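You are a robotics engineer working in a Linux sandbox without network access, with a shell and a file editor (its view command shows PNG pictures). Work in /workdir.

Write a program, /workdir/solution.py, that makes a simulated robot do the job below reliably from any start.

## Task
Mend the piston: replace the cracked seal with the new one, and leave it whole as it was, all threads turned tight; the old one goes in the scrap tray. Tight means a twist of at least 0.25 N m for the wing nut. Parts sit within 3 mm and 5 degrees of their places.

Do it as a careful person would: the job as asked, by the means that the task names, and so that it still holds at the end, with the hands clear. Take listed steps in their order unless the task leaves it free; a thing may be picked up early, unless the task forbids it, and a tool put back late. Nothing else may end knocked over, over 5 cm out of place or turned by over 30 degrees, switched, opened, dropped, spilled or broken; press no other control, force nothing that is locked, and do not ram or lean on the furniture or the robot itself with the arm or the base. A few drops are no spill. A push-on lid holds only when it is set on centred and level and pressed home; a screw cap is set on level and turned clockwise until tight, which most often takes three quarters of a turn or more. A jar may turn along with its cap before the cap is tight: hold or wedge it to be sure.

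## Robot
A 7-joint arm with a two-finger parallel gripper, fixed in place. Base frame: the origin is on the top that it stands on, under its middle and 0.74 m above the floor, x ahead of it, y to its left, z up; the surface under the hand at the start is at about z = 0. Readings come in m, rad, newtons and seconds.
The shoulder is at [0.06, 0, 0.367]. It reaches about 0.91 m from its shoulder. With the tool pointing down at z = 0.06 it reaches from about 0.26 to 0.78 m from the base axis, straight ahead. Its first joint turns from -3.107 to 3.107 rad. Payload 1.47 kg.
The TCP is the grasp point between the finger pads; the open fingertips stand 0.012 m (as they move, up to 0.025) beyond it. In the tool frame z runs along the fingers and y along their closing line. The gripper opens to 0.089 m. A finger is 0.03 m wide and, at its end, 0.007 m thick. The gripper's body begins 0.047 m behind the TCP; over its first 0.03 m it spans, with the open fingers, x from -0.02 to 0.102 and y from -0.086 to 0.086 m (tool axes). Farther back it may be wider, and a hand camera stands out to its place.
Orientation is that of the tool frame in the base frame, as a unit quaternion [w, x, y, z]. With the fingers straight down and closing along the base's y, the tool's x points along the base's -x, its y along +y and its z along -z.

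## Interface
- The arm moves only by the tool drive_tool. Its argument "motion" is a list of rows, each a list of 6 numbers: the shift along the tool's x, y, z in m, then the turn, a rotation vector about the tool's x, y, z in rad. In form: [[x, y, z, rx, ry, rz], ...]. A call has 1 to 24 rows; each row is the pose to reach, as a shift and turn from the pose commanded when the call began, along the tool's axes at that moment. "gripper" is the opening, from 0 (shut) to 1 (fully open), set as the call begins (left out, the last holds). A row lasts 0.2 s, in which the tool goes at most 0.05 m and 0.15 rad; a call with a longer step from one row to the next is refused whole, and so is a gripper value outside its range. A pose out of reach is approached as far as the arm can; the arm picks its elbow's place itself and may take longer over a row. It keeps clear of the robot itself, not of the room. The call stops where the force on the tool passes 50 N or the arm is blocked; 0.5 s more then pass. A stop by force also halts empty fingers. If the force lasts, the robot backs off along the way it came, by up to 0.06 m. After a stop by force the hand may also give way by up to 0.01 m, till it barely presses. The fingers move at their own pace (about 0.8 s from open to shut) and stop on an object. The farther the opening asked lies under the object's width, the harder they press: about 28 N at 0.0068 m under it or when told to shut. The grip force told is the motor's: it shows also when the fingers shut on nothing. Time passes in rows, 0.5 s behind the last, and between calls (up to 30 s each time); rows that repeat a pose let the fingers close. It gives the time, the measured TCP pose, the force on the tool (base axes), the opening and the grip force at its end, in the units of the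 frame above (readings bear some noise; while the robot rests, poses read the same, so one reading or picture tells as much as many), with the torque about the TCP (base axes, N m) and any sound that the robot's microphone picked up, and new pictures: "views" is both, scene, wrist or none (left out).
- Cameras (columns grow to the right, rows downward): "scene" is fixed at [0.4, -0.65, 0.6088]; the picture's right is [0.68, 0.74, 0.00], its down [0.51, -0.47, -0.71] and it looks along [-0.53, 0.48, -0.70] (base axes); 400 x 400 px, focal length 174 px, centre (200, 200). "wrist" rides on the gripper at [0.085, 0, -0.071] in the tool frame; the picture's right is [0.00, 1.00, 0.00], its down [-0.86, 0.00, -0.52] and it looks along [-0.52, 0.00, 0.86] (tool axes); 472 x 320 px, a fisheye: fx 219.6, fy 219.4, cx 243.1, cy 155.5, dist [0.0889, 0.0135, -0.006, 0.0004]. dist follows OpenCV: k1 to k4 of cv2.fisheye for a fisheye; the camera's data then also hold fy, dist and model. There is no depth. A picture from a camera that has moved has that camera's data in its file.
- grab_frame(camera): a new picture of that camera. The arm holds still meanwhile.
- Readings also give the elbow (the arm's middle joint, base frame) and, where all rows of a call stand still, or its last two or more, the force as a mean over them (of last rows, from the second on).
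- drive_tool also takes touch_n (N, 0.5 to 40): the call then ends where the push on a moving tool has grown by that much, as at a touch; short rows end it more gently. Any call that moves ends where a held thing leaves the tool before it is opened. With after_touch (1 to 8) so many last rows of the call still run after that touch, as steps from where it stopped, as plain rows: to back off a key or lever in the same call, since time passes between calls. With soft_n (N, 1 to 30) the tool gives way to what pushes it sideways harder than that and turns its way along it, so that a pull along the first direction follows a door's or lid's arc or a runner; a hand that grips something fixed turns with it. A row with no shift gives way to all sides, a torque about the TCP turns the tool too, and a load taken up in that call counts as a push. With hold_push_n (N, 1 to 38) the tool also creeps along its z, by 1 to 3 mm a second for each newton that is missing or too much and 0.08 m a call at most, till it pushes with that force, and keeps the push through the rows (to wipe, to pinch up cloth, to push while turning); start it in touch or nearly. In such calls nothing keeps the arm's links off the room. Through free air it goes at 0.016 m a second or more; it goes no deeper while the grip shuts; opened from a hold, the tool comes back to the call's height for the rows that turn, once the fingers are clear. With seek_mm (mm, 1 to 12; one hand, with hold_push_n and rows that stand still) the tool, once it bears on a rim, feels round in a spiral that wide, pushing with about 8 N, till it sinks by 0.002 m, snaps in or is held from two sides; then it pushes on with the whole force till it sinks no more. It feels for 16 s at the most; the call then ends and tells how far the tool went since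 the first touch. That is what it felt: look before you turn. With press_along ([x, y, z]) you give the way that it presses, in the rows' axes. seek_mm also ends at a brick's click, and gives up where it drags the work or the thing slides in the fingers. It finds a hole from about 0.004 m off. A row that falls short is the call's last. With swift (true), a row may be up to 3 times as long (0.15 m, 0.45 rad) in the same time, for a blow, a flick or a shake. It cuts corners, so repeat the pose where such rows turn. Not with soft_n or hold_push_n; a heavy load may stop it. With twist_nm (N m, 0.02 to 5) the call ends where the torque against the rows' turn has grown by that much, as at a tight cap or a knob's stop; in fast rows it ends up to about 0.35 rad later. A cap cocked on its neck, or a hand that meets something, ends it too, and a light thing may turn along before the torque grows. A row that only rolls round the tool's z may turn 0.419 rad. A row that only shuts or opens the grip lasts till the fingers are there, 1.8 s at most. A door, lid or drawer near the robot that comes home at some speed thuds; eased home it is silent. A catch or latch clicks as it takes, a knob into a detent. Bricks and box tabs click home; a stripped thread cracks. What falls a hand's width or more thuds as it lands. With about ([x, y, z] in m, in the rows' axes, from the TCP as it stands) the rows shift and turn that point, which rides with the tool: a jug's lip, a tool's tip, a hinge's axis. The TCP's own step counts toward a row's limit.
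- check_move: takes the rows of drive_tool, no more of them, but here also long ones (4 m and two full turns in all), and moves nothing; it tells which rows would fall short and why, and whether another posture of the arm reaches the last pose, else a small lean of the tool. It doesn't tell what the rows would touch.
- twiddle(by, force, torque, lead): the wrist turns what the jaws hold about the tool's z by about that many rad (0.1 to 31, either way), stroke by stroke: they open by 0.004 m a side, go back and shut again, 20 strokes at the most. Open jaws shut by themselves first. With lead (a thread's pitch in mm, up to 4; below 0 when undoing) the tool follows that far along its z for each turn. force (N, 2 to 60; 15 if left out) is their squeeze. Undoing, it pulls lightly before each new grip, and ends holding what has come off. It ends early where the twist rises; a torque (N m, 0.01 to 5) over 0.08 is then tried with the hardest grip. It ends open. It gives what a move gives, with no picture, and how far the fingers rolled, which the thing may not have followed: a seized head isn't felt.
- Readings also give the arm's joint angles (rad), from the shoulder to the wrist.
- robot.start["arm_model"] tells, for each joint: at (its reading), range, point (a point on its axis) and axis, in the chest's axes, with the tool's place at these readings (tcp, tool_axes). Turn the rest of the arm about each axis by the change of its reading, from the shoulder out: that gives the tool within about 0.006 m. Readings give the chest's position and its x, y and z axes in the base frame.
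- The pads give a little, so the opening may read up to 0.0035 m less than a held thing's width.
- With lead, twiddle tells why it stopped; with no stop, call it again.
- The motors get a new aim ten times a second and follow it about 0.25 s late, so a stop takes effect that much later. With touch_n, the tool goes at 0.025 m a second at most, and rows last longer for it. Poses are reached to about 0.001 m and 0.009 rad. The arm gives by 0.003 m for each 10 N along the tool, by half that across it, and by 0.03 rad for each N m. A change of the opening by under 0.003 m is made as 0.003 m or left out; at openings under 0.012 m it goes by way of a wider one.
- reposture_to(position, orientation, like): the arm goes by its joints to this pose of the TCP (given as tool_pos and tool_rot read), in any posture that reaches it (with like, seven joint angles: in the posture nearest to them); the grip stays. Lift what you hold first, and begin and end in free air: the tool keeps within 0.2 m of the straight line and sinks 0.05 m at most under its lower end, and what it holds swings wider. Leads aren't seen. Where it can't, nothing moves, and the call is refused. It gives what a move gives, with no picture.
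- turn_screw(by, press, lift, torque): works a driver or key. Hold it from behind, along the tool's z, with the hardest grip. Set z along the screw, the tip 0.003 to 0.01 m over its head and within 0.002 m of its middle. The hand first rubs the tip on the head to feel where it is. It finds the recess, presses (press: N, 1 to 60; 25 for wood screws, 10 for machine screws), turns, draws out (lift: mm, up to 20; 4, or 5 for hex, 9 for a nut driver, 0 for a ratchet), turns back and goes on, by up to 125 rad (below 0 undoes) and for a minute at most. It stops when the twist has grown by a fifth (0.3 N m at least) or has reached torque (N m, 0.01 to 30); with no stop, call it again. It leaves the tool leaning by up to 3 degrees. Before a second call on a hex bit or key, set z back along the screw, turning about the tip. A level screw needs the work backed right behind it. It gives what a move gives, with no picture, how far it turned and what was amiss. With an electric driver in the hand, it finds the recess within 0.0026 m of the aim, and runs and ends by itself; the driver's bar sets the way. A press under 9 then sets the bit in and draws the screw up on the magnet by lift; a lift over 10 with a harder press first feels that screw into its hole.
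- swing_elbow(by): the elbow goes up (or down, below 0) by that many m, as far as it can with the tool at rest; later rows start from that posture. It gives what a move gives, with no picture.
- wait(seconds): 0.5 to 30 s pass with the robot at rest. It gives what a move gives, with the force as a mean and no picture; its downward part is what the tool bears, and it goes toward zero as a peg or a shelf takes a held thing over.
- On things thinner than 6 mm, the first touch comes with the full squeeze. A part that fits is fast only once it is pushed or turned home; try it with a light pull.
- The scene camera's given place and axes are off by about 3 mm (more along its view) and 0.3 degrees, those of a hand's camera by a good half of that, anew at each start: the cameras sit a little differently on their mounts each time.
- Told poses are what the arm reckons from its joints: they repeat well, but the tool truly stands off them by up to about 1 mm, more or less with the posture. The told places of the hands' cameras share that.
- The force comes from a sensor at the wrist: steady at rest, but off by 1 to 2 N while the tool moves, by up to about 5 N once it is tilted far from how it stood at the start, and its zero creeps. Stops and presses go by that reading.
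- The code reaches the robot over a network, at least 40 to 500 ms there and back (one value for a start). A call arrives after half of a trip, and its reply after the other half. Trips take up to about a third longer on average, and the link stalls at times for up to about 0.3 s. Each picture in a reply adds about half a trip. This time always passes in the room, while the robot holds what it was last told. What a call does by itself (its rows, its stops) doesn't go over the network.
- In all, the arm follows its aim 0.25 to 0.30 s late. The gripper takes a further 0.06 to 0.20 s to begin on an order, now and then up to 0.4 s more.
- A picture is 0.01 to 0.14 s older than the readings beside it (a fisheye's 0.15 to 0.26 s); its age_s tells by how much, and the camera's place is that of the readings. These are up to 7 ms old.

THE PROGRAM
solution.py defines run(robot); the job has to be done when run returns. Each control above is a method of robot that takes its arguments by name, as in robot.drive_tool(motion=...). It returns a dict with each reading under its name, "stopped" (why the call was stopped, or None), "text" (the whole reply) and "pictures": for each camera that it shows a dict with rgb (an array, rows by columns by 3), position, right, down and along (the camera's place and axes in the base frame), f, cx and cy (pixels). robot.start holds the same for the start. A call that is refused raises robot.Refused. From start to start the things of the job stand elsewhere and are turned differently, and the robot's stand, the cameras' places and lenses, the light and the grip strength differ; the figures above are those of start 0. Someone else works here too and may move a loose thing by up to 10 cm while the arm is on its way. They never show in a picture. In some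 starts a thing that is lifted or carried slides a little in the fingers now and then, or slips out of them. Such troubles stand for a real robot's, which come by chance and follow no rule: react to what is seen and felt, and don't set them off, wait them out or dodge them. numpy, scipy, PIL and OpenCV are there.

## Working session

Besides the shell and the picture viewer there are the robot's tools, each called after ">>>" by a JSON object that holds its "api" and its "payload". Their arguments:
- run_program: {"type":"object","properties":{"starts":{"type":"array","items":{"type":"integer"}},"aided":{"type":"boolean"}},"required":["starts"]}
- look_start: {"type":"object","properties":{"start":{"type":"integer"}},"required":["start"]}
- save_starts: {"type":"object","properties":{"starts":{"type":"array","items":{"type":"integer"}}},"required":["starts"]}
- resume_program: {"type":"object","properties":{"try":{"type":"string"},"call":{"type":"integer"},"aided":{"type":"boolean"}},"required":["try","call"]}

Start 0 reads:
time_s: 0.0
tool_pos: [-0.1002, -0.3498, 0.3744]
tool_rot: [0.0, 0.0, 1.0, 0.001]
ft_force: [-0.1, 0.1, 0.1]
moment: [-0.02, -0.01, 0.0]
opening: 0.0888
gripper_force: 0.0
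joint angles: [-2.096, -0.312, 0.086, 2.222, 0.028, 1.232, 1.117]
elbow: [0.0839, 0.033, 0.662]
chest position: [0.0001, -0.0001, 0.3671]
chest axes: [[1.0, -0.0002, 0.0], [0.0002, 1.0, 0.0], [0.0, 0.0, 1.0]]
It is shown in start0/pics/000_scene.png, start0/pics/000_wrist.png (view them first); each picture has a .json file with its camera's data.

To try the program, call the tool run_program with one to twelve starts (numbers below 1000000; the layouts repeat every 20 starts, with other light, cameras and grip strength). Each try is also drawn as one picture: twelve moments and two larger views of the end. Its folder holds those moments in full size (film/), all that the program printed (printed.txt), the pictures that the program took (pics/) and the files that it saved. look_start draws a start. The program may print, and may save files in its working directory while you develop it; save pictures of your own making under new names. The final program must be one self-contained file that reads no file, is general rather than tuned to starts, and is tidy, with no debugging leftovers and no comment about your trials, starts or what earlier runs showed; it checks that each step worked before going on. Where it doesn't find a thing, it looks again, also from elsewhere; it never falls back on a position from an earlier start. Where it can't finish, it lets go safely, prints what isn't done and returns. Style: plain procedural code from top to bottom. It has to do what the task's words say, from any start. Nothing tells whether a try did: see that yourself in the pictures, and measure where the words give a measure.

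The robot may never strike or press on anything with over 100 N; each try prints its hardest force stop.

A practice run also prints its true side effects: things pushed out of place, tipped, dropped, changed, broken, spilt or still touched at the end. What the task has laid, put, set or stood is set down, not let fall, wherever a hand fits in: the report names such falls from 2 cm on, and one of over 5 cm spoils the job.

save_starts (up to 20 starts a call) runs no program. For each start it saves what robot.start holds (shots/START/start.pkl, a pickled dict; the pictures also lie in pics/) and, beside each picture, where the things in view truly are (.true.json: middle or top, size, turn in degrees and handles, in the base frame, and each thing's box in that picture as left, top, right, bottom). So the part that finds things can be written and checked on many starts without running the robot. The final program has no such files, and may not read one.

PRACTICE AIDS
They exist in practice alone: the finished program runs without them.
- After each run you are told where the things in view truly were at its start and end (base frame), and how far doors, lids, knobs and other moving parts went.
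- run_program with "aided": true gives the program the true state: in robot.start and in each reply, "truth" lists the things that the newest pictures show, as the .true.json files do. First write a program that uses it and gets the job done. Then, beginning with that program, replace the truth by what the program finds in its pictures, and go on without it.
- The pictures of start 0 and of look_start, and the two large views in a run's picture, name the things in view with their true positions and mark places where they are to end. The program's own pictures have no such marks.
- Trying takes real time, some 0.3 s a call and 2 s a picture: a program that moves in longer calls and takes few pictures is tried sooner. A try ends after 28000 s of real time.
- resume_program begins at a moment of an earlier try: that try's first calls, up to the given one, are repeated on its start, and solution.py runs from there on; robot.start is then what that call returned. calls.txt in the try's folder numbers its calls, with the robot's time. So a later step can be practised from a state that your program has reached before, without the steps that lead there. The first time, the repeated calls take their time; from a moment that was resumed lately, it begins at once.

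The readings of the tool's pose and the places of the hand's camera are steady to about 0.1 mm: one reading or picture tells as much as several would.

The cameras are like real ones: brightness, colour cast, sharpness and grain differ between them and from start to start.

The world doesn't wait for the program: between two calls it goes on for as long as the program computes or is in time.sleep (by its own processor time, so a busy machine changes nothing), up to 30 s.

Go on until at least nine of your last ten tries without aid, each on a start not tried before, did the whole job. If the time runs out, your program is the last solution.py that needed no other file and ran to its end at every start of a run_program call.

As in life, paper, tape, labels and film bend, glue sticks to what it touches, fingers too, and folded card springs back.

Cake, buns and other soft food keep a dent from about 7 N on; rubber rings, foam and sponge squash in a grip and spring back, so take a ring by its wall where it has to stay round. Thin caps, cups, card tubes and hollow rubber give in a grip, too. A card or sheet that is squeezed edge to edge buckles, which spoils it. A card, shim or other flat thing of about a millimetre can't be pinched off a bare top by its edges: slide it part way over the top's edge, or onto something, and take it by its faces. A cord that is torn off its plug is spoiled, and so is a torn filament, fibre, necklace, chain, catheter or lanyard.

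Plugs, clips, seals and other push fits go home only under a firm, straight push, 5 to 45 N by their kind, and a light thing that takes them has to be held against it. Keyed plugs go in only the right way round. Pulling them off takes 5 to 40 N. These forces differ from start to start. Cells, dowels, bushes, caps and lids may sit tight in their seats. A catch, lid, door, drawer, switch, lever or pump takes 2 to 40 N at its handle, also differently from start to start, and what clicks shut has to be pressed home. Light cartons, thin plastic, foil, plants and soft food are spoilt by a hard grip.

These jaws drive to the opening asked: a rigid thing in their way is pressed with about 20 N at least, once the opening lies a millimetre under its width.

```bash
cd /workdir; ls -laR . | head -50; cat start0/pics/*.json; nproc; python3 -c "import cv2, scipy, numpy; print(cv2.__version__, scipy.__version__, numpy.__version__)"
```

```text
.:
total 16
drwxr-xr-x  4 agent agent 4096 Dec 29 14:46 .
drwxr-xr-x 22 root  root  4096 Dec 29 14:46 ..
drwxr-xr-x  2 agent agent 4096 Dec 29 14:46 pics
drwxr-xr-x  3 agent agent 4096 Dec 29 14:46 start0

./pics:
total 8
drwxr-xr-x 2 agent agent 4096 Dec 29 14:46 .
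drwxr-xr-x 4 agent agent 4096 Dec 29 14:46 ..

./start0:
total 12
drwxr-xr-x 3 agent agent 4096 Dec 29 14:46 .
drwxr-xr-x 4 agent agent 4096 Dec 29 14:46 ..
drwxr-xr-x 2 agent agent 4096 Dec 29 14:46 pics

./start0/pics:
total 500
drwxr-xr-x 2 agent agent   4096 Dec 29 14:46 .
drwxr-xr-x 3 agent agent   4096 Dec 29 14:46 ..
-rw-r--r-- 1 agent agent    193 Jan  1  1970 000_scene.json
-rw-r--r-- 1 agent agent 269018 Jan  1  1970 000_scene.png
-rw-r--r-- 1 agent agent    271 Jan  1  1970 000_wrist.json
-rw-r--r-- 1 agent agent 222844 Jan  1  1970 000_wrist.png
{"position": [0.4, -0.65, 0.6088], "right": [0.6776, 0.7354, 0.0], "down": [0.5145, -0.4741, -0.7145], "along": [-0.5254, 0.4841, -0.6997], "f": 174.3, "cx": 200.0, "cy": 200.0, "age_s": 0.045}{"position": [-0.1866, -0.3495, 0.446], "right": [-0.0004, 1.0, 0.0002], "down": [0.8557, 0.0002, 0.5174], "along": [0.5174, 0.0004, -0.8557], "f": 219.6, "cx": 243.1, "cy": 155.5, "fy": 219.4, "dist": [0.0889, 0.0135, -0.006, 0.0004], "model": "fisheye", "age_s": 0.198}2
4.12.0 1.16.1 2.3.5
```

View /workdir/start0/pics/000_scene.png

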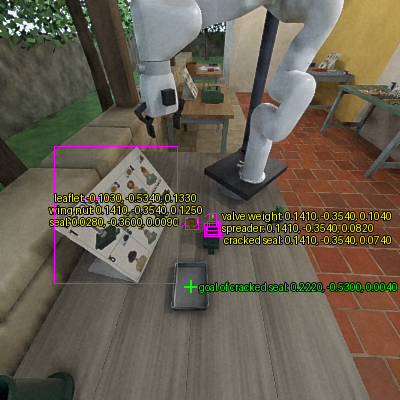

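View /workdir/start0/pics/000_wrist.png

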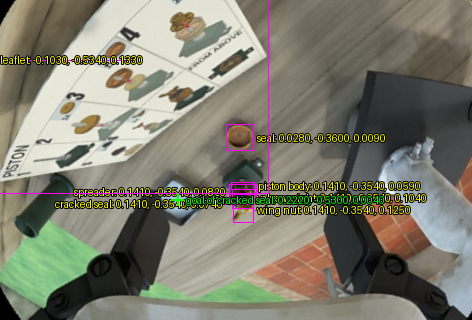

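>>> {"api": "save_starts", "payload": {"starts": [0,1,2,3,4,5,6,7,8,9,10,11,12,13,14,15,16,17,18,19]}}

```text
shots/0: start.pkl, pics/000_scene.true.json, pics/000_wrist.true.json
shots/1: start.pkl, pics/000_scene.true.json, pics/000_wrist.true.json
shots/2: start.pkl, pics/000_scene.true.json, pics/000_wrist.true.json
shots/3: start.pkl, pics/000_scene.true.json, pics/000_wrist.true.json
shots/4: start.pkl, pics/000_scene.true.json, pics/000_wrist.true.json
shots/5: start.pkl, pics/000_scene.true.json, pics/000_wrist.true.json
shots/6: start.pkl, pics/000_scene.true.json, pics/000_wrist.true.json
shots/7: start.pkl, pics/000_scene.true.json, pics/000_wrist.true.json
shots/8: start.pkl, pics/000_scene.true.json, pics/000_wrist.true.json
shots/9: start.pkl, pics/000_scene.true.json, pics/000_wrist.true.json
shots/10: start.pkl, pics/000_scene.true.json, pics/000_wrist.true.json
shots/11: start.pkl, pics/000_scene.true.json, pics/000_wrist.true.json
shots/12: start.pkl, pics/000_scene.true.json, pics/000_wrist.true.json
shots/13: start.pkl, pics/000_scene.true.json, pics/000_wrist.true.json
shots/14: start.pkl, pics/000_scene.true.json, pics/000_wrist.true.json
shots/15: start.pkl, pics/000_scene.true.json, pics/000_wrist.true.json
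shots/16: start.pkl, pics/000_scene.true.json, pics/000_wrist.true.json
shots/17: start.pkl, pics/000_scene.true.json, pics/000_wrist.true.json
shots/18: start.pkl, pics/000_scene.true.json, pics/000_wrist.true.json
shots/19: start.pkl, pics/000_scene.true.json, pics/000_wrist.true.json
```

>>> {"api": "look_start", "payload": {"start": 1}}

```text
time_s: 0.0
tool_pos: [0.46, -0.0515, 0.318]
tool_rot: [0.0, 0.0, 1.0, 0.0]
ft_force: [0.0, 0.0, 0.1]
moment: [0.0, 0.0, 0.0]
opening: 0.0889
gripper_force: 0.1
joint angles: [-1.649, -0.897, 1.196, 2.224, 0.827, 1.421, 2.337]
elbow: [0.1261, 0.213, 0.5651]
chest position: [0.0002, -0.0001, 0.367]
chest axes: [[1.0, -0.0002, 0.0], [0.0002, 1.0, 0.0], [0.0, 0.0, 1.0]]
pictures: runs/002_start1/pics/000_scene.png, runs/002_start1/pics/000_wrist.png
```

```bash
cd /workdir; ls shots/0 shots/0/pics; cat shots/0/pics/000_scene.true.json; echo; cat shots/0/pics/000_wrist.true.json; python3 -c "
import pickle
d=pickle.load(open('shots/0/start.pkl','rb'))
for k,v in d.items():
    if k=='pictures':
        for c,p in v.items(): print(c,{a:(b if a!='rgb' else b.shape) for a,b in p.items()})
    else: print(k,v)
"
```

```text
shots/0:
pics
start.pkl

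shots/0/pics:
000_scene.json
000_scene.png
000_scene.true.json
000_wrist.json
000_wrist.png
000_wrist.true.json
{"time_s": 0.0, "things": [{"name": "piston body", "centre": [0.141, -0.354, 0.059], "size": [0.052, 0.052, 0.014], "yaw": 135.0, "tilt": 0, "foot_top_z": [0.052, 0.066]}, {"name": "seal", "centre": [0.028, -0.36, 0.009], "size": [0.058, 0.058, 0.017], "yaw": -116.0, "tilt": 0, "foot_top_z": [0.0, 0.017], "box": [185, 217, 198, 229]}, {"name": "spreader", "centre": [0.141, -0.354, 0.082], "size": [0.047, 0.047, 0.026], "yaw": 135.0, "tilt": 0, "foot_top_z": [0.069, 0.095], "box": [206, 226, 218, 234]}, {"name": "valve weight", "centre": [0.141, -0.354, 0.104], "size": [0.042, 0.042, 0.017], "yaw": 135.0, "tilt": 0, "foot_top_z": [0.095, 0.112], "box": [207, 221, 218, 230]}, {"name": "wing nut", "centre": [0.141, -0.354, 0.125], "size": [0.052, 0.022, 0.025], "yaw": 135.0, "tilt": 0, "foot_top_z": [0.112, 0.137], "box": [209, 213, 216, 226]}, {"name": "cracked seal", "centre": [0.141, -0.354, 0.074], "size": [0.058, 0.058, 0.017], "yaw": 135.0, "tilt": 0, "foot_top_z": [0.066, 0.083], "box": [204, 223, 220, 236]}, {"name": "scrap tray", "top": [0.222, -0.53, 0.004], "size": [0.134, 0.104], "yaw": 138.0}, {"name": "leaflet", "centre": [-0.103, -0.534, 0.133], "size": [0.42, 0.193, 0.265], "yaw": 124.0, "tilt": 0, "foot_top_z": [0.0, 0.265], "box": [54, 146, 177, 283]}]}
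{"time_s": 0.0, "things": [{"name": "piston body", "centre": [0.141, -0.354, 0.059], "size": [0.052, 0.052, 0.014], "yaw": 135.0, "tilt": 0, "foot_top_z": [0.052, 0.066], "box": [231, 182, 254, 189]}, {"name": "seal", "centre": [0.028, -0.36, 0.009], "size": [0.058, 0.058, 0.017], "yaw": -116.0, "tilt": 0, "foot_top_z": [0.0, 0.017], "box": [226, 124, 253, 150]}, {"name": "spreader", "centre": [0.141, -0.354, 0.082], "size": [0.047, 0.047, 0.026], "yaw": 135.0, "tilt": 0, "foot_top_z": [0.069, 0.095], "box": [232, 189, 254, 199]}, {"name": "valve weight", "centre": [0.141, -0.354, 0.104], "size": [0.042, 0.042, 0.017], "yaw": 135.0, "tilt": 0, "foot_top_z": [0.095, 0.112], "box": [232, 194, 253, 208]}, {"name": "wing nut", "centre": [0.141, -0.354, 0.125], "size": [0.052, 0.022, 0.025], "yaw": 135.0, "tilt": 0, "foot_top_z": [0.112, 0.137], "box": [233, 202, 253, 222]}, {"name": "cracked seal", "centre": [0.141, -0.354, 0.074], "size": [0.058, 0.058, 0.017], "yaw": 135.0, "tilt": 0, "foot_top_z": [0.066, 0.083], "box": [229, 184, 256, 204]}, {"name": "scrap tray", "top": [0.222, -0.53, 0.004], "size": [0.134, 0.104], "yaw": 138.0}, {"name": "leaflet", "centre": [-0.103, -0.534, 0.133], "size": [0.42, 0.193, 0.265], "yaw": 124.0, "tilt": 0, "foot_top_z": [0.0, 0.265], "box": [-4, -77, 268, 193]}]}stopped None
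text time_s: 0.0
tool_pos: [-0.1002, -0.3498, 0.3744]
tool_rot: [0.0, 0.0, 1.0, 0.001]
ft_force: [-0.1, 0.1, 0.1]
moment: [-0.02, -0.01, 0.0]
opening: 0.0888
gripper_force: 0.0
joint angles: [-2.096, -0.312, 0.086, 2.222, 0.028, 1.232, 1.117]
elbow: [0.0839, 0.033, 0.662]
chest position: [0.0001, -0.0001, 0.3671]
chest axes: [[1.0, -0.0002, 0.0], [0.0002, 1.0, 0.0], [0.0, 0.0, 1.0]]
time_s 0.0
tool_pos [-0.1002, -0.3498, 0.3744]
tool_rot [0.0, 0.0, 1.0, 0.001]
ft_force [-0.1, 0.1, 0.1]
moment [-0.02, -0.01, 0.0]
opening 0.0888
gripper_force 0.0
joint angles [-2.096, -0.312, 0.086, 2.222, 0.028, 1.232, 1.117]
elbow [0.0839, 0.033, 0.662]
chest position [0.0001, -0.0001, 0.3671]
chest axes [[1.0, -0.0002, 0.0], [0.0002, 1.0, 0.0], [0.0, 0.0, 1.0]]
scene {'position': array([ 0.4   , -0.65  ,  0.6088]), 'right': array([0.6776, 0.7354, 0.    ]), 'down': array([ 0.5145, -0.4741, -0.7145]), 'along': array([-0.5254,  0.4841, -0.6997]), 'f': 174.3, 'cx': 200.0, 'cy': 200.0, 'age_s': 0.045, 'rgb': (400, 400, 3)}
wrist {'position': array([-0.1866, -0.3495,  0.446 ]), 'right': array([-4.e-04,  1.e+00,  2.e-04]), 'down': array([8.557e-01, 2.000e-04, 5.174e-01]), 'along': array([ 5.174e-01,  4.000e-04, -8.557e-01]), 'f': 219.6, 'cx': 243.1, 'cy': 155.5, 'fy': 219.4, 'dist': array([ 0.0889,  0.0135, -0.006 ,  0.0004]), 'model': 'fisheye', 'age_s': 0.198, 'rgb': (320, 472, 3)}
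arm_model {'at': [-2.09701, -0.31276, 0.08604, 2.22146, 0.02775, 1.2329, 1.11701], 'range': [[-3.05433, 3.05433], [-2.02458, 2.05949], [-3.05433, 3.05433], [-0.05236, 3.15905], [-3.05433, 3.05433], [-1.65806, 3.10669], [-3.05433, 3.05433]], 'point': [[0.06, 0.0, 0.0], [0.06, 0.0, 0.0], [0.1053, 0.078, 0.2788], [0.0842, 0.0327, 0.2949], [-0.0667, -0.2818, 0.2541], [-0.0667, -0.2818, 0.2541], [-0.0999, -0.35, 0.157]], 'axis': [[0.0, 0.0, 1.0], [0.8648, -0.5022, 0.0], [0.1545, 0.2661, 0.9515], [0.9026, -0.4296, -0.0265], [-0.4132, -0.8478, -0.3324], [0.8989, -0.4381, -0.0002], [0.0002, 0.001, -1.0]], 'slides': [False, False, False, False, False, False, False], 'tcp': [-0.0999, -0.3499, 0.0072], 'tool_axes': [[-1.0, -0.0004, -0.0002], [-0.0004, 1.0, 0.001], [0.0002, 0.001, -1.0]]}
```

View /workdir/runs/002_start1/pics/000_scene.png

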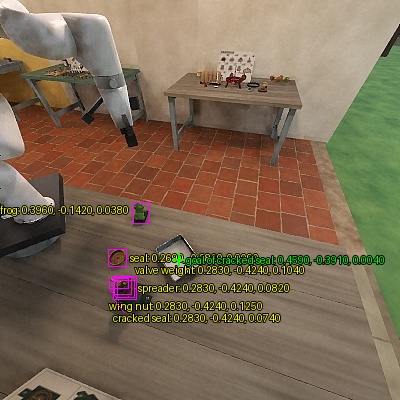

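View /workdir/runs/002_start1/pics/000_wrist.png

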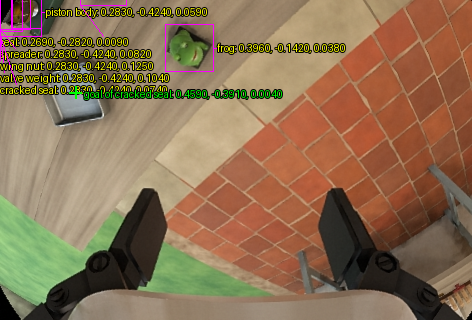

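```bash
cd /workdir; mkdir -p tmp; cat > tmp/mont.py <<'E'
import pickle,json,numpy as np
from PIL import Image, ImageDraw
for cam,(w,h) in (('scene',(400,400)),('wrist',(472,320))):
  for part in range(2):
    M=Image.new('RGB',(w*4,h*3))
    for k in range(10):
        s=part*10+k
        d=pickle.load(open(f'shots/{s}/start.pkl','rb'))
        im=Image.fromarray(d['pictures'][cam]['rgb']); ImageDraw.Draw(im).text((3,3),str(s),fill=(255,0,0))
        M.paste(im,((k%4)*w,(k//4)*h))
    M.save(f'tmp/m_{cam}{part}.png')
for s in range(20):
    d=pickle.load(open(f'shots/{s}/start.pkl','rb'))
    T={}
    for c in ('scene','wrist'):
        for t in json.load(open(f'shots/{s}/pics/000_{c}.true.json'))['things']: T[t['name']]=t
    p=d['pictures']['scene']
    print(s,d['tool_pos'],d['tool_rot'],'cam',p['position'],p['along'],p['f'],p['rgb'].shape, d['pictures']['wrist']['f'])
    for n,t in T.items(): print('    ',n,t.get('centre',t.get('top')),t['size'],t['yaw'],t.get('foot_top_z'))
E
python3 tmp/mont.py
```

```text
0 [-0.1002, -0.3498, 0.3744] [0.0, 0.0, 1.0, 0.001] cam [ 0.4    -0.65    0.6088] [-0.5254  0.4841 -0.6997] 174.3 (400, 400, 3) 219.6
     piston body [0.141, -0.354, 0.059] [0.052, 0.052, 0.014] 135.0 [0.052, 0.066]
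     seal [0.028, -0.36, 0.009] [0.058, 0.058, 0.017] -116.0 [0.0, 0.017]
     spreader [0.141, -0.354, 0.082] [0.047, 0.047, 0.026] 135.0 [0.069, 0.095]
     valve weight [0.141, -0.354, 0.104] [0.042, 0.042, 0.017] 135.0 [0.095, 0.112]
     wing nut [0.141, -0.354, 0.125] [0.052, 0.022, 0.025] 135.0 [0.112, 0.137]
     cracked seal [0.141, -0.354, 0.074] [0.058, 0.058, 0.017] 135.0 [0.066, 0.083]
     scrap tray [0.222, -0.53, 0.004] [0.134, 0.104] 138.0 None
     leaflet [-0.103, -0.534, 0.133] [0.42, 0.193, 0.265] 124.0 [0.0, 0.265]
1 [0.46, -0.0515, 0.318] [0.0, 0.0, 1.0, 0.0] cam [ 0.4    -0.65    0.6087] [ 0.3264  0.5801 -0.7463] 172.3 (400, 400, 3) 219.6
     piston body [0.283, -0.424, 0.059] [0.052, 0.052, 0.014] 135.0 [0.052, 0.066]
     seal [0.269, -0.282, 0.009] [0.058, 0.058, 0.017] -99.0 [0.0, 0.017]
     spreader [0.283, -0.424, 0.082] [0.047, 0.047, 0.026] 135.0 [0.069, 0.095]
     valve weight [0.283, -0.424, 0.104] [0.042, 0.042, 0.017] 135.0 [0.095, 0.112]
     wing nut [0.283, -0.424, 0.125] [0.052, 0.022, 0.025] 135.0 [0.112, 0.137]
     cracked seal [0.283, -0.424, 0.074] [0.058, 0.058, 0.017] 135.0 [0.066, 0.083]
     scrap tray [0.459, -0.391, 0.004] [0.134, 0.104] 96.0 None
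     frog [0.396, -0.142, 0.038] [0.048, 0.062, 0.075] 147.0 [0.0, 0.075]
2 [0.2407, -0.4448, 0.4096] [0.0, 0.0, 1.0, 0.0] cam [ 0.4    -0.65    0.6092] [-0.6369  0.2638 -0.7244] 165.6 (400, 400, 3) 219.6
     seal [0.271, -0.346, 0.009] [0.058, 0.058, 0.017] 146.0 [0.0, 0.017]
     spreader [0.141, -0.424, 0.082] [0.047, 0.047, 0.026] 135.0 [0.069, 0.095]
     valve weight [0.141, -0.424, 0.104] [0.042, 0.042, 0.017] 135.0 [0.095, 0.112]
     wing nut [0.141, -0.424, 0.125] [0.052, 0.022, 0.025] 135.0 [0.112, 0.137]
     cracked seal [0.141, -0.424, 0.074] [0.058, 0.058, 0.017] 135.0 [0.066, 0.083]
     scrap tray [0.127, -0.572, 0.016] [0.14, 0.11, 0.032] 128.0 [0.0, 0.032]
3 [0.4327, 0.0253, 0.3536] [0.002, -0.001, 1.0, -0.001] cam [ 0.22   -0.65    0.7687] [ 0.4428  0.7439 -0.5005] 175.3 (400, 400, 3) 219.6
     seal [0.251, 0.235, 0.009] [0.058, 0.058, 0.017] -157.0 [0.0, 0.017]
     spreader [0.45, 0.1, 0.082] [0.047, 0.047, 0.026] -180.0 [0.069, 0.095]
     valve weight [0.45, 0.1, 0.104] [0.042, 0.042, 0.017] -180.0 [0.095, 0.112]
     wing nut [0.45, 0.1, 0.125] [0.052, 0.022, 0.025] -180.0 [0.112, 0.137]
     cracked seal [0.45, 0.1, 0.074] [0.058, 0.058, 0.017] -180.0 [0.066, 0.083]
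     scrap tray [0.648, 0.15, 0.016] [0.14, 0.11, 0.032] 173.0 [0.0, 0.032]
     leaflet [0.384, -0.147, 0.133] [0.42, 0.193, 0.265] -169.0 [0.0, 0.265]
4 [0.4184, -0.3002, 0.3549] [0.0, -0.001, 1.0, 0.0] cam [0.22   0.65   0.7688] [ 0.1515 -0.6045 -0.7821] 152.5 (400, 400, 3) 219.6
     seal [0.222, -0.255, 0.009] [0.058, 0.058, 0.017] 176.0 [0.0, 0.017]
     spreader [0.35, -0.2, 0.082] [0.047, 0.047, 0.026] -180.0 [0.069, 0.095]
     valve weight [0.35, -0.2, 0.104] [0.042, 0.042, 0.017] -180.0 [0.095, 0.112]
     wing nut [0.35, -0.2, 0.125] [0.052, 0.022, 0.025] -180.0 [0.112, 0.137]
     cracked seal [0.35, -0.2, 0.074] [0.058, 0.058, 0.017] -180.0 [0.066, 0.083]
     scrap tray [0.512, -0.25, 0.016] [0.14, 0.11, 0.032] 153.0 [0.0, 0.032]
     leaflet [0.36, -0.494, 0.133] [0.42, 0.193, 0.265] 173.0 [0.0, 0.265]
5 [0.2079, -0.3042, 0.3879] [0.0, 0.002, 1.0, 0.0] cam [ 0.4    -0.5     0.6087] [-0.5919  0.2729 -0.7584] 167.0 (400, 400, 3) 219.6
     seal [0.078, -0.275, 0.009] [0.058, 0.058, 0.017] -29.0 [0.0, 0.017]
     spreader [0.177, -0.248, 0.082] [0.047, 0.047, 0.026] 135.0 [0.069, 0.095]
     valve weight [0.177, -0.248, 0.104] [0.042, 0.042, 0.017] 135.0 [0.095, 0.112]
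     wing nut [0.177, -0.248, 0.125] [0.052, 0.022, 0.025] 135.0 [0.112, 0.137]
     cracked seal [0.177, -0.248, 0.074] [0.058, 0.058, 0.017] 135.0 [0.066, 0.083]
     scrap tray [0.289, -0.399, 0.016] [0.14, 0.11, 0.032] 131.0 [0.0, 0.032]
     leaflet [0.038, -0.536, 0.133] [0.42, 0.193, 0.265] 150.0 [0.0, 0.265]
6 [0.1973, -0.4738, 0.3758] [0.0, 0.0, 1.0, 0.0] cam [ 0.4    -0.65    0.7687] [-0.3722  0.3998 -0.8376] 186.3 (400, 400, 3) 219.6
     seal [0.285, -0.313, 0.009] [0.058, 0.058, 0.017] 106.0 [0.0, 0.017]
     spreader [0.177, -0.389, 0.082] [0.047, 0.047, 0.026] 135.0 [0.069, 0.095]
     valve weight [0.177, -0.389, 0.104] [0.042, 0.042, 0.017] 135.0 [0.095, 0.112]
     wing nut [0.177, -0.389, 0.125] [0.052, 0.022, 0.025] 135.0 [0.112, 0.137]
     cracked seal [0.177, -0.389, 0.074] [0.058, 0.058, 0.017] 135.0 [0.066, 0.083]
     scrap tray [0.407, -0.412, 0.016] [0.14, 0.11, 0.032] 165.0 [0.0, 0.032]
     leaflet [0.055, -0.566, 0.133] [0.42, 0.193, 0.265] 139.0 [0.0, 0.265]
7 [0.1681, -0.3744, 0.4158] [0.0, 0.0, 1.0, -0.001] cam [ 0.4    -0.65    0.6088] [-0.3268  0.5763 -0.749 ] 134.0 (400, 400, 3) 219.6
     seal [0.068, -0.438, 0.009] [0.058, 0.058, 0.017] 66.0 [0.0, 0.017]
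     spreader [0.141, -0.495, 0.082] [0.047, 0.047, 0.026] 135.0 [0.069, 0.095]
     valve weight [0.141, -0.495, 0.104] [0.042, 0.042, 0.017] 135.0 [0.095, 0.112]
     wing nut [0.141, -0.495, 0.125] [0.052, 0.022, 0.025] 135.0 [0.112, 0.137]
     cracked seal [0.141, -0.495, 0.074] [0.058, 0.058, 0.017] 135.0 [0.066, 0.083]
     scrap tray [0.316, -0.634, 0.004] [0.134, 0.104] 121.0 None
     frog [0.255, -0.212, 0.038] [0.048, 0.062, 0.075] 147.0 [0.0, 0.075]
8 [-0.0157, -0.4822, 0.3414] [0.0, 0.0, 1.0, 0.0] cam [ 0.22   -0.65    0.7687] [-0.097   0.5562 -0.8254] 192.6 (400, 400, 3) 219.6
     piston body [0.106, -0.389, 0.059] [0.052, 0.052, 0.014] 135.0 [0.052, 0.066]
     seal [0.006, -0.303, 0.009] [0.058, 0.058, 0.017] 1.0 [0.0, 0.017]
     spreader [0.106, -0.389, 0.082] [0.047, 0.047, 0.026] 135.0 [0.069, 0.095]
     valve weight [0.106, -0.389, 0.104] [0.042, 0.042, 0.017] 135.0 [0.095, 0.112]
     wing nut [0.106, -0.389, 0.125] [0.052, 0.022, 0.025] 135.0 [0.112, 0.137]
     cracked seal [0.106, -0.389, 0.074] [0.058, 0.058, 0.017] 135.0 [0.066, 0.083]
     scrap tray [0.296, -0.428, 0.004] [0.134, 0.104] 110.0 None
     leaflet [-0.046, -0.637, 0.133] [0.42, 0.193, 0.265] 144.0 [0.0, 0.265]
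9 [0.1994, -0.4611, 0.3901] [0.0, 0.001, 1.0, 0.0] cam [ 0.4    -0.65    0.7688] [-0.2712  0.4138 -0.869 ] 173.4 (400, 400, 3) 219.6
     seal [0.274, -0.403, 0.009] [0.058, 0.058, 0.017] -117.0 [0.0, 0.017]
     spreader [0.106, -0.389, 0.082] [0.047, 0.047, 0.026] 135.0 [0.069, 0.095]
     valve weight [0.106, -0.389, 0.104] [0.042, 0.042, 0.017] 135.0 [0.095, 0.112]
     wing nut [0.106, -0.389, 0.125] [0.052, 0.022, 0.025] 135.0 [0.112, 0.137]
     cracked seal [0.106, -0.389, 0.074] [0.058, 0.058, 0.017] 135.0 [0.066, 0.083]
     scrap tray [0.338, -0.538, 0.016] [0.14, 0.11, 0.032] 151.0 [0.0, 0.032]
10 [-0.2166, -0.3507, 0.3382] [0.0, 0.0, 1.0, 0.0] cam [ 0.05   -0.5     0.7687] [-0.1238  0.1434 -0.9819] 181.7 (400, 400, 3) 219.6
     piston body [0.071, -0.424, 0.059] [0.052, 0.052, 0.014] 135.0 [0.052, 0.066]
     seal [0.029, -0.305, 0.009] [0.058, 0.058, 0.017] 84.0 [0.0, 0.017]
     spreader [0.071, -0.424, 0.082] [0.047, 0.047, 0.026] 135.0 [0.069, 0.095]
     valve weight [0.071, -0.424, 0.104] [0.042, 0.042, 0.017] 135.0 [0.095, 0.112]
     wing nut [0.071, -0.424, 0.125] [0.052, 0.022, 0.025] 135.0 [0.112, 0.137]
     cracked seal [0.071, -0.424, 0.074] [0.058, 0.058, 0.017] 135.0 [0.066, 0.083]
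     scrap tray [0.244, -0.624, 0.004] [0.134, 0.104] 107.0 None
     leaflet [-0.18, -0.575, 0.133] [0.42, 0.193, 0.265] 151.0 [0.0, 0.265]
     tallow tin [-0.477, -0.378, 0.023] [0.074, 0.074, 0.046] 135.0 [0.0, 0.046]
11 [0.2506, -0.3145, 0.4175] [-0.001, 0.0, 1.0, 0.001] cam [ 0.05   -0.65    0.7687] [ 0.5931  0.3651 -0.7176] 171.0 (400, 400, 3) 219.6
     seal [0.27, -0.304, 0.009] [0.058, 0.058, 0.017] -53.0 [0.0, 0.017]
     spreader [0.283, -0.424, 0.082] [0.047, 0.047, 0.026] 135.0 [0.069, 0.095]
     valve weight [0.283, -0.424, 0.104] [0.042, 0.042, 0.017] 135.0 [0.095, 0.112]
     wing nut [0.283, -0.424, 0.125] [0.052, 0.022, 0.025] 135.0 [0.112, 0.137]
     cracked seal [0.283, -0.424, 0.074] [0.058, 0.058, 0.017] 135.0 [0.066, 0.083]
     scrap tray [0.476, -0.564, 0.004] [0.134, 0.104] 147.0 None
12 [0.2697, -0.4565, 0.3866] [0.0, 0.0, 1.0, 0.0] cam [0.05   0.65   0.7687] [ 0.3613 -0.7361 -0.5723] 159.0 (400, 400, 3) 219.6
     piston body [0.3, -0.2, 0.059] [0.052, 0.052, 0.014] -180.0 [0.052, 0.066]
     seal [0.244, -0.025, 0.009] [0.058, 0.058, 0.017] -71.0 [0.0, 0.017]
     spreader [0.3, -0.2, 0.082] [0.047, 0.047, 0.026] -180.0 [0.069, 0.095]
     valve weight [0.3, -0.2, 0.104] [0.042, 0.042, 0.017] -180.0 [0.095, 0.112]
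     wing nut [0.3, -0.2, 0.125] [0.052, 0.022, 0.025] -180.0 [0.112, 0.137]
     cracked seal [0.3, -0.2, 0.074] [0.058, 0.058, 0.017] -180.0 [0.066, 0.083]
     scrap tray [0.473, -0.061, 0.004] [0.134, 0.104] 170.0 None
     leaflet [0.275, -0.411, 0.133] [0.42, 0.193, 0.265] 178.0 [0.0, 0.265]
13 [0.2337, -0.3217, 0.3679] [0.0, 0.0, 1.0, 0.0] cam [ 0.4    -0.5     0.7687] [-0.5361  0.0811 -0.8402] 168.1 (400, 400, 3) 219.6
     seal [0.313, -0.444, 0.009] [0.058, 0.058, 0.017] -3.0 [0.0, 0.017]
     spreader [0.177, -0.46, 0.082] [0.047, 0.047, 0.026] 135.0 [0.069, 0.095]
     valve weight [0.177, -0.46, 0.104] [0.042, 0.042, 0.017] 135.0 [0.095, 0.112]
     wing nut [0.177, -0.46, 0.125] [0.052, 0.022, 0.025] 135.0 [0.112, 0.137]
     cracked seal [0.177, -0.46, 0.074] [0.058, 0.058, 0.017] 135.0 [0.066, 0.083]
     scrap tray [0.245, -0.674, 0.004] [0.134, 0.104] 130.0 None
     frog [0.29, -0.177, 0.038] [0.048, 0.062, 0.075] 147.0 [0.0, 0.075]
14 [0.1913, -0.4938, 0.3693] [0.001, 0.002, 1.0, 0.0] cam [ 0.4    -0.65    0.6087] [-0.3418  0.5144 -0.7865] 203.9 (400, 400, 3) 219.6
     piston body [0.212, -0.354, 0.059] [0.052, 0.052, 0.014] 135.0 [0.052, 0.066]
     seal [0.131, -0.26, 0.009] [0.058, 0.058, 0.017] -163.0 [0.0, 0.017]
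     spreader [0.212, -0.354, 0.082] [0.047, 0.047, 0.026] 135.0 [0.069, 0.095]
     valve weight [0.212, -0.354, 0.104] [0.042, 0.042, 0.017] 135.0 [0.095, 0.112]
     wing nut [0.212, -0.354, 0.125] [0.052, 0.022, 0.025] 135.0 [0.112, 0.137]
     cracked seal [0.212, -0.354, 0.074] [0.058, 0.058, 0.017] 135.0 [0.066, 0.083]
     scrap tray [0.387, -0.402, 0.016] [0.14, 0.11, 0.032] 102.0 [0.0, 0.032]
     leaflet [0.067, -0.458, 0.133] [0.42, 0.193, 0.265] 143.0 [0.0, 0.265]
15 [0.1355, -0.3607, 0.3712] [0.0, 0.0, 1.0, 0.001] cam [ 0.4    -0.5     0.6087] [-0.5274  0.327  -0.7842] 174.6 (400, 400, 3) 219.6
     seal [0.282, -0.253, 0.009] [0.058, 0.058, 0.017] 38.0 [0.0, 0.017]
     spreader [0.141, -0.283, 0.082] [0.047, 0.047, 0.026] 135.0 [0.069, 0.095]
     valve weight [0.141, -0.283, 0.104] [0.042, 0.042, 0.017] 135.0 [0.095, 0.112]
     wing nut [0.141, -0.283, 0.125] [0.052, 0.022, 0.025] 135.0 [0.112, 0.137]
     cracked seal [0.141, -0.283, 0.074] [0.058, 0.058, 0.017] 135.0 [0.066, 0.083]
     scrap tray [0.304, -0.416, 0.016] [0.14, 0.11, 0.032] 138.0 [0.0, 0.032]
     leaflet [-0.006, -0.454, 0.133] [0.42, 0.193, 0.265] 118.0 [0.0, 0.265]
16 [0.0789, -0.4843, 0.3865] [0.0, 0.0, 1.0, 0.0] cam [ 0.4    -0.65    0.7687] [-0.35   -0.0204 -0.9365] 193.2 (400, 400, 3) 219.6
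     seal [0.33, -0.394, 0.009] [0.058, 0.058, 0.017] -2.0 [0.0, 0.017]
     spreader [0.212, -0.424, 0.082] [0.047, 0.047, 0.026] 135.0 [0.069, 0.095]
     valve weight [0.212, -0.424, 0.104] [0.042, 0.042, 0.017] 135.0 [0.095, 0.112]
     wing nut [0.212, -0.424, 0.125] [0.052, 0.022, 0.025] 135.0 [0.112, 0.137]
     cracked seal [0.212, -0.424, 0.074] [0.058, 0.058, 0.017] 135.0 [0.066, 0.083]
     scrap tray [0.425, -0.508, 0.004] [0.134, 0.104] 163.0 None
     leaflet [0.048, -0.559, 0.133] [0.42, 0.193, 0.265] 152.0 [0.0, 0.265]
17 [0.0327, -0.4717, 0.3437] [0.0, 0.0, 1.0, 0.0] cam [ 0.4    -0.5     0.7687] [-0.3011  0.0173 -0.9534] 175.8 (400, 400, 3) 219.6
     piston body [0.212, -0.495, 0.059] [0.052, 0.052, 0.014] 135.0 [0.052, 0.066]
     seal [0.234, -0.386, 0.009] [0.058, 0.058, 0.017] 138.0 [0.0, 0.017]
     spreader [0.212, -0.495, 0.082] [0.047, 0.047, 0.026] 135.0 [0.069, 0.095]
     valve weight [0.212, -0.495, 0.104] [0.042, 0.042, 0.017] 135.0 [0.095, 0.112]
     wing nut [0.212, -0.495, 0.125] [0.052, 0.022, 0.025] 135.0 [0.112, 0.137]
     cracked seal [0.212, -0.495, 0.074] [0.058, 0.058, 0.017] 135.0 [0.066, 0.083]
     scrap tray [0.42, -0.648, 0.004] [0.134, 0.104] 116.0 None
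     leaflet [0.094, -0.719, 0.133] [0.42, 0.193, 0.265] 139.0 [0.0, 0.265]
18 [0.1528, -0.3375, 0.367] [-0.001, -0.001, 1.0, 0.0] cam [ 0.22   -0.65    0.6087] [-0.4372  0.4444 -0.7819] 152.6 (400, 400, 3) 219.6
     seal [-0.003, -0.344, 0.009] [0.058, 0.058, 0.017] -149.0 [0.0, 0.017]
     spreader [0.071, -0.424, 0.082] [0.047, 0.047, 0.026] 135.0 [0.069, 0.095]
     valve weight [0.071, -0.424, 0.104] [0.042, 0.042, 0.017] 135.0 [0.095, 0.112]
     wing nut [0.071, -0.424, 0.125] [0.052, 0.022, 0.025] 135.0 [0.112, 0.137]
     cracked seal [0.071, -0.424, 0.074] [0.058, 0.058, 0.017] 135.0 [0.066, 0.083]
     scrap tray [0.207, -0.55, 0.016] [0.14, 0.11, 0.032] 139.0 [0.0, 0.032]
     frog [0.184, -0.141, 0.038] [0.048, 0.062, 0.075] 147.0 [0.0, 0.075]
19 [-0.1023, -0.4404, 0.3165] [0.0, 0.001, 1.0, 0.0] cam [ 0.22   -0.5     0.7687] [-0.1792  0.1344 -0.9746] 165.4 (400, 400, 3) 219.6
     piston body [0.141, -0.354, 0.059] [0.052, 0.052, 0.014] 135.0 [0.052, 0.066]
     seal [0.304, -0.349, 0.009] [0.058, 0.058, 0.017] 144.0 [0.0, 0.017]
     spreader [0.141, -0.354, 0.082] [0.047, 0.047, 0.026] 135.0 [0.069, 0.095]
     valve weight [0.141, -0.354, 0.104] [0.042, 0.042, 0.017] 135.0 [0.095, 0.112]
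     wing nut [0.141, -0.354, 0.125] [0.052, 0.022, 0.025] 135.0 [0.112, 0.137]
     cracked seal [0.141, -0.354, 0.074] [0.058, 0.058, 0.017] 135.0 [0.066, 0.083]
     scrap tray [0.237, -0.581, 0.004] [0.134, 0.104] 126.0 None
     leaflet [-0.015, -0.698, 0.133] [0.42, 0.193, 0.265] 134.0 [0.0, 0.265]
     tallow tin [-0.407, -0.308, 0.023] [0.074, 0.074, 0.046] 135.0 [0.0, 0.046]
```

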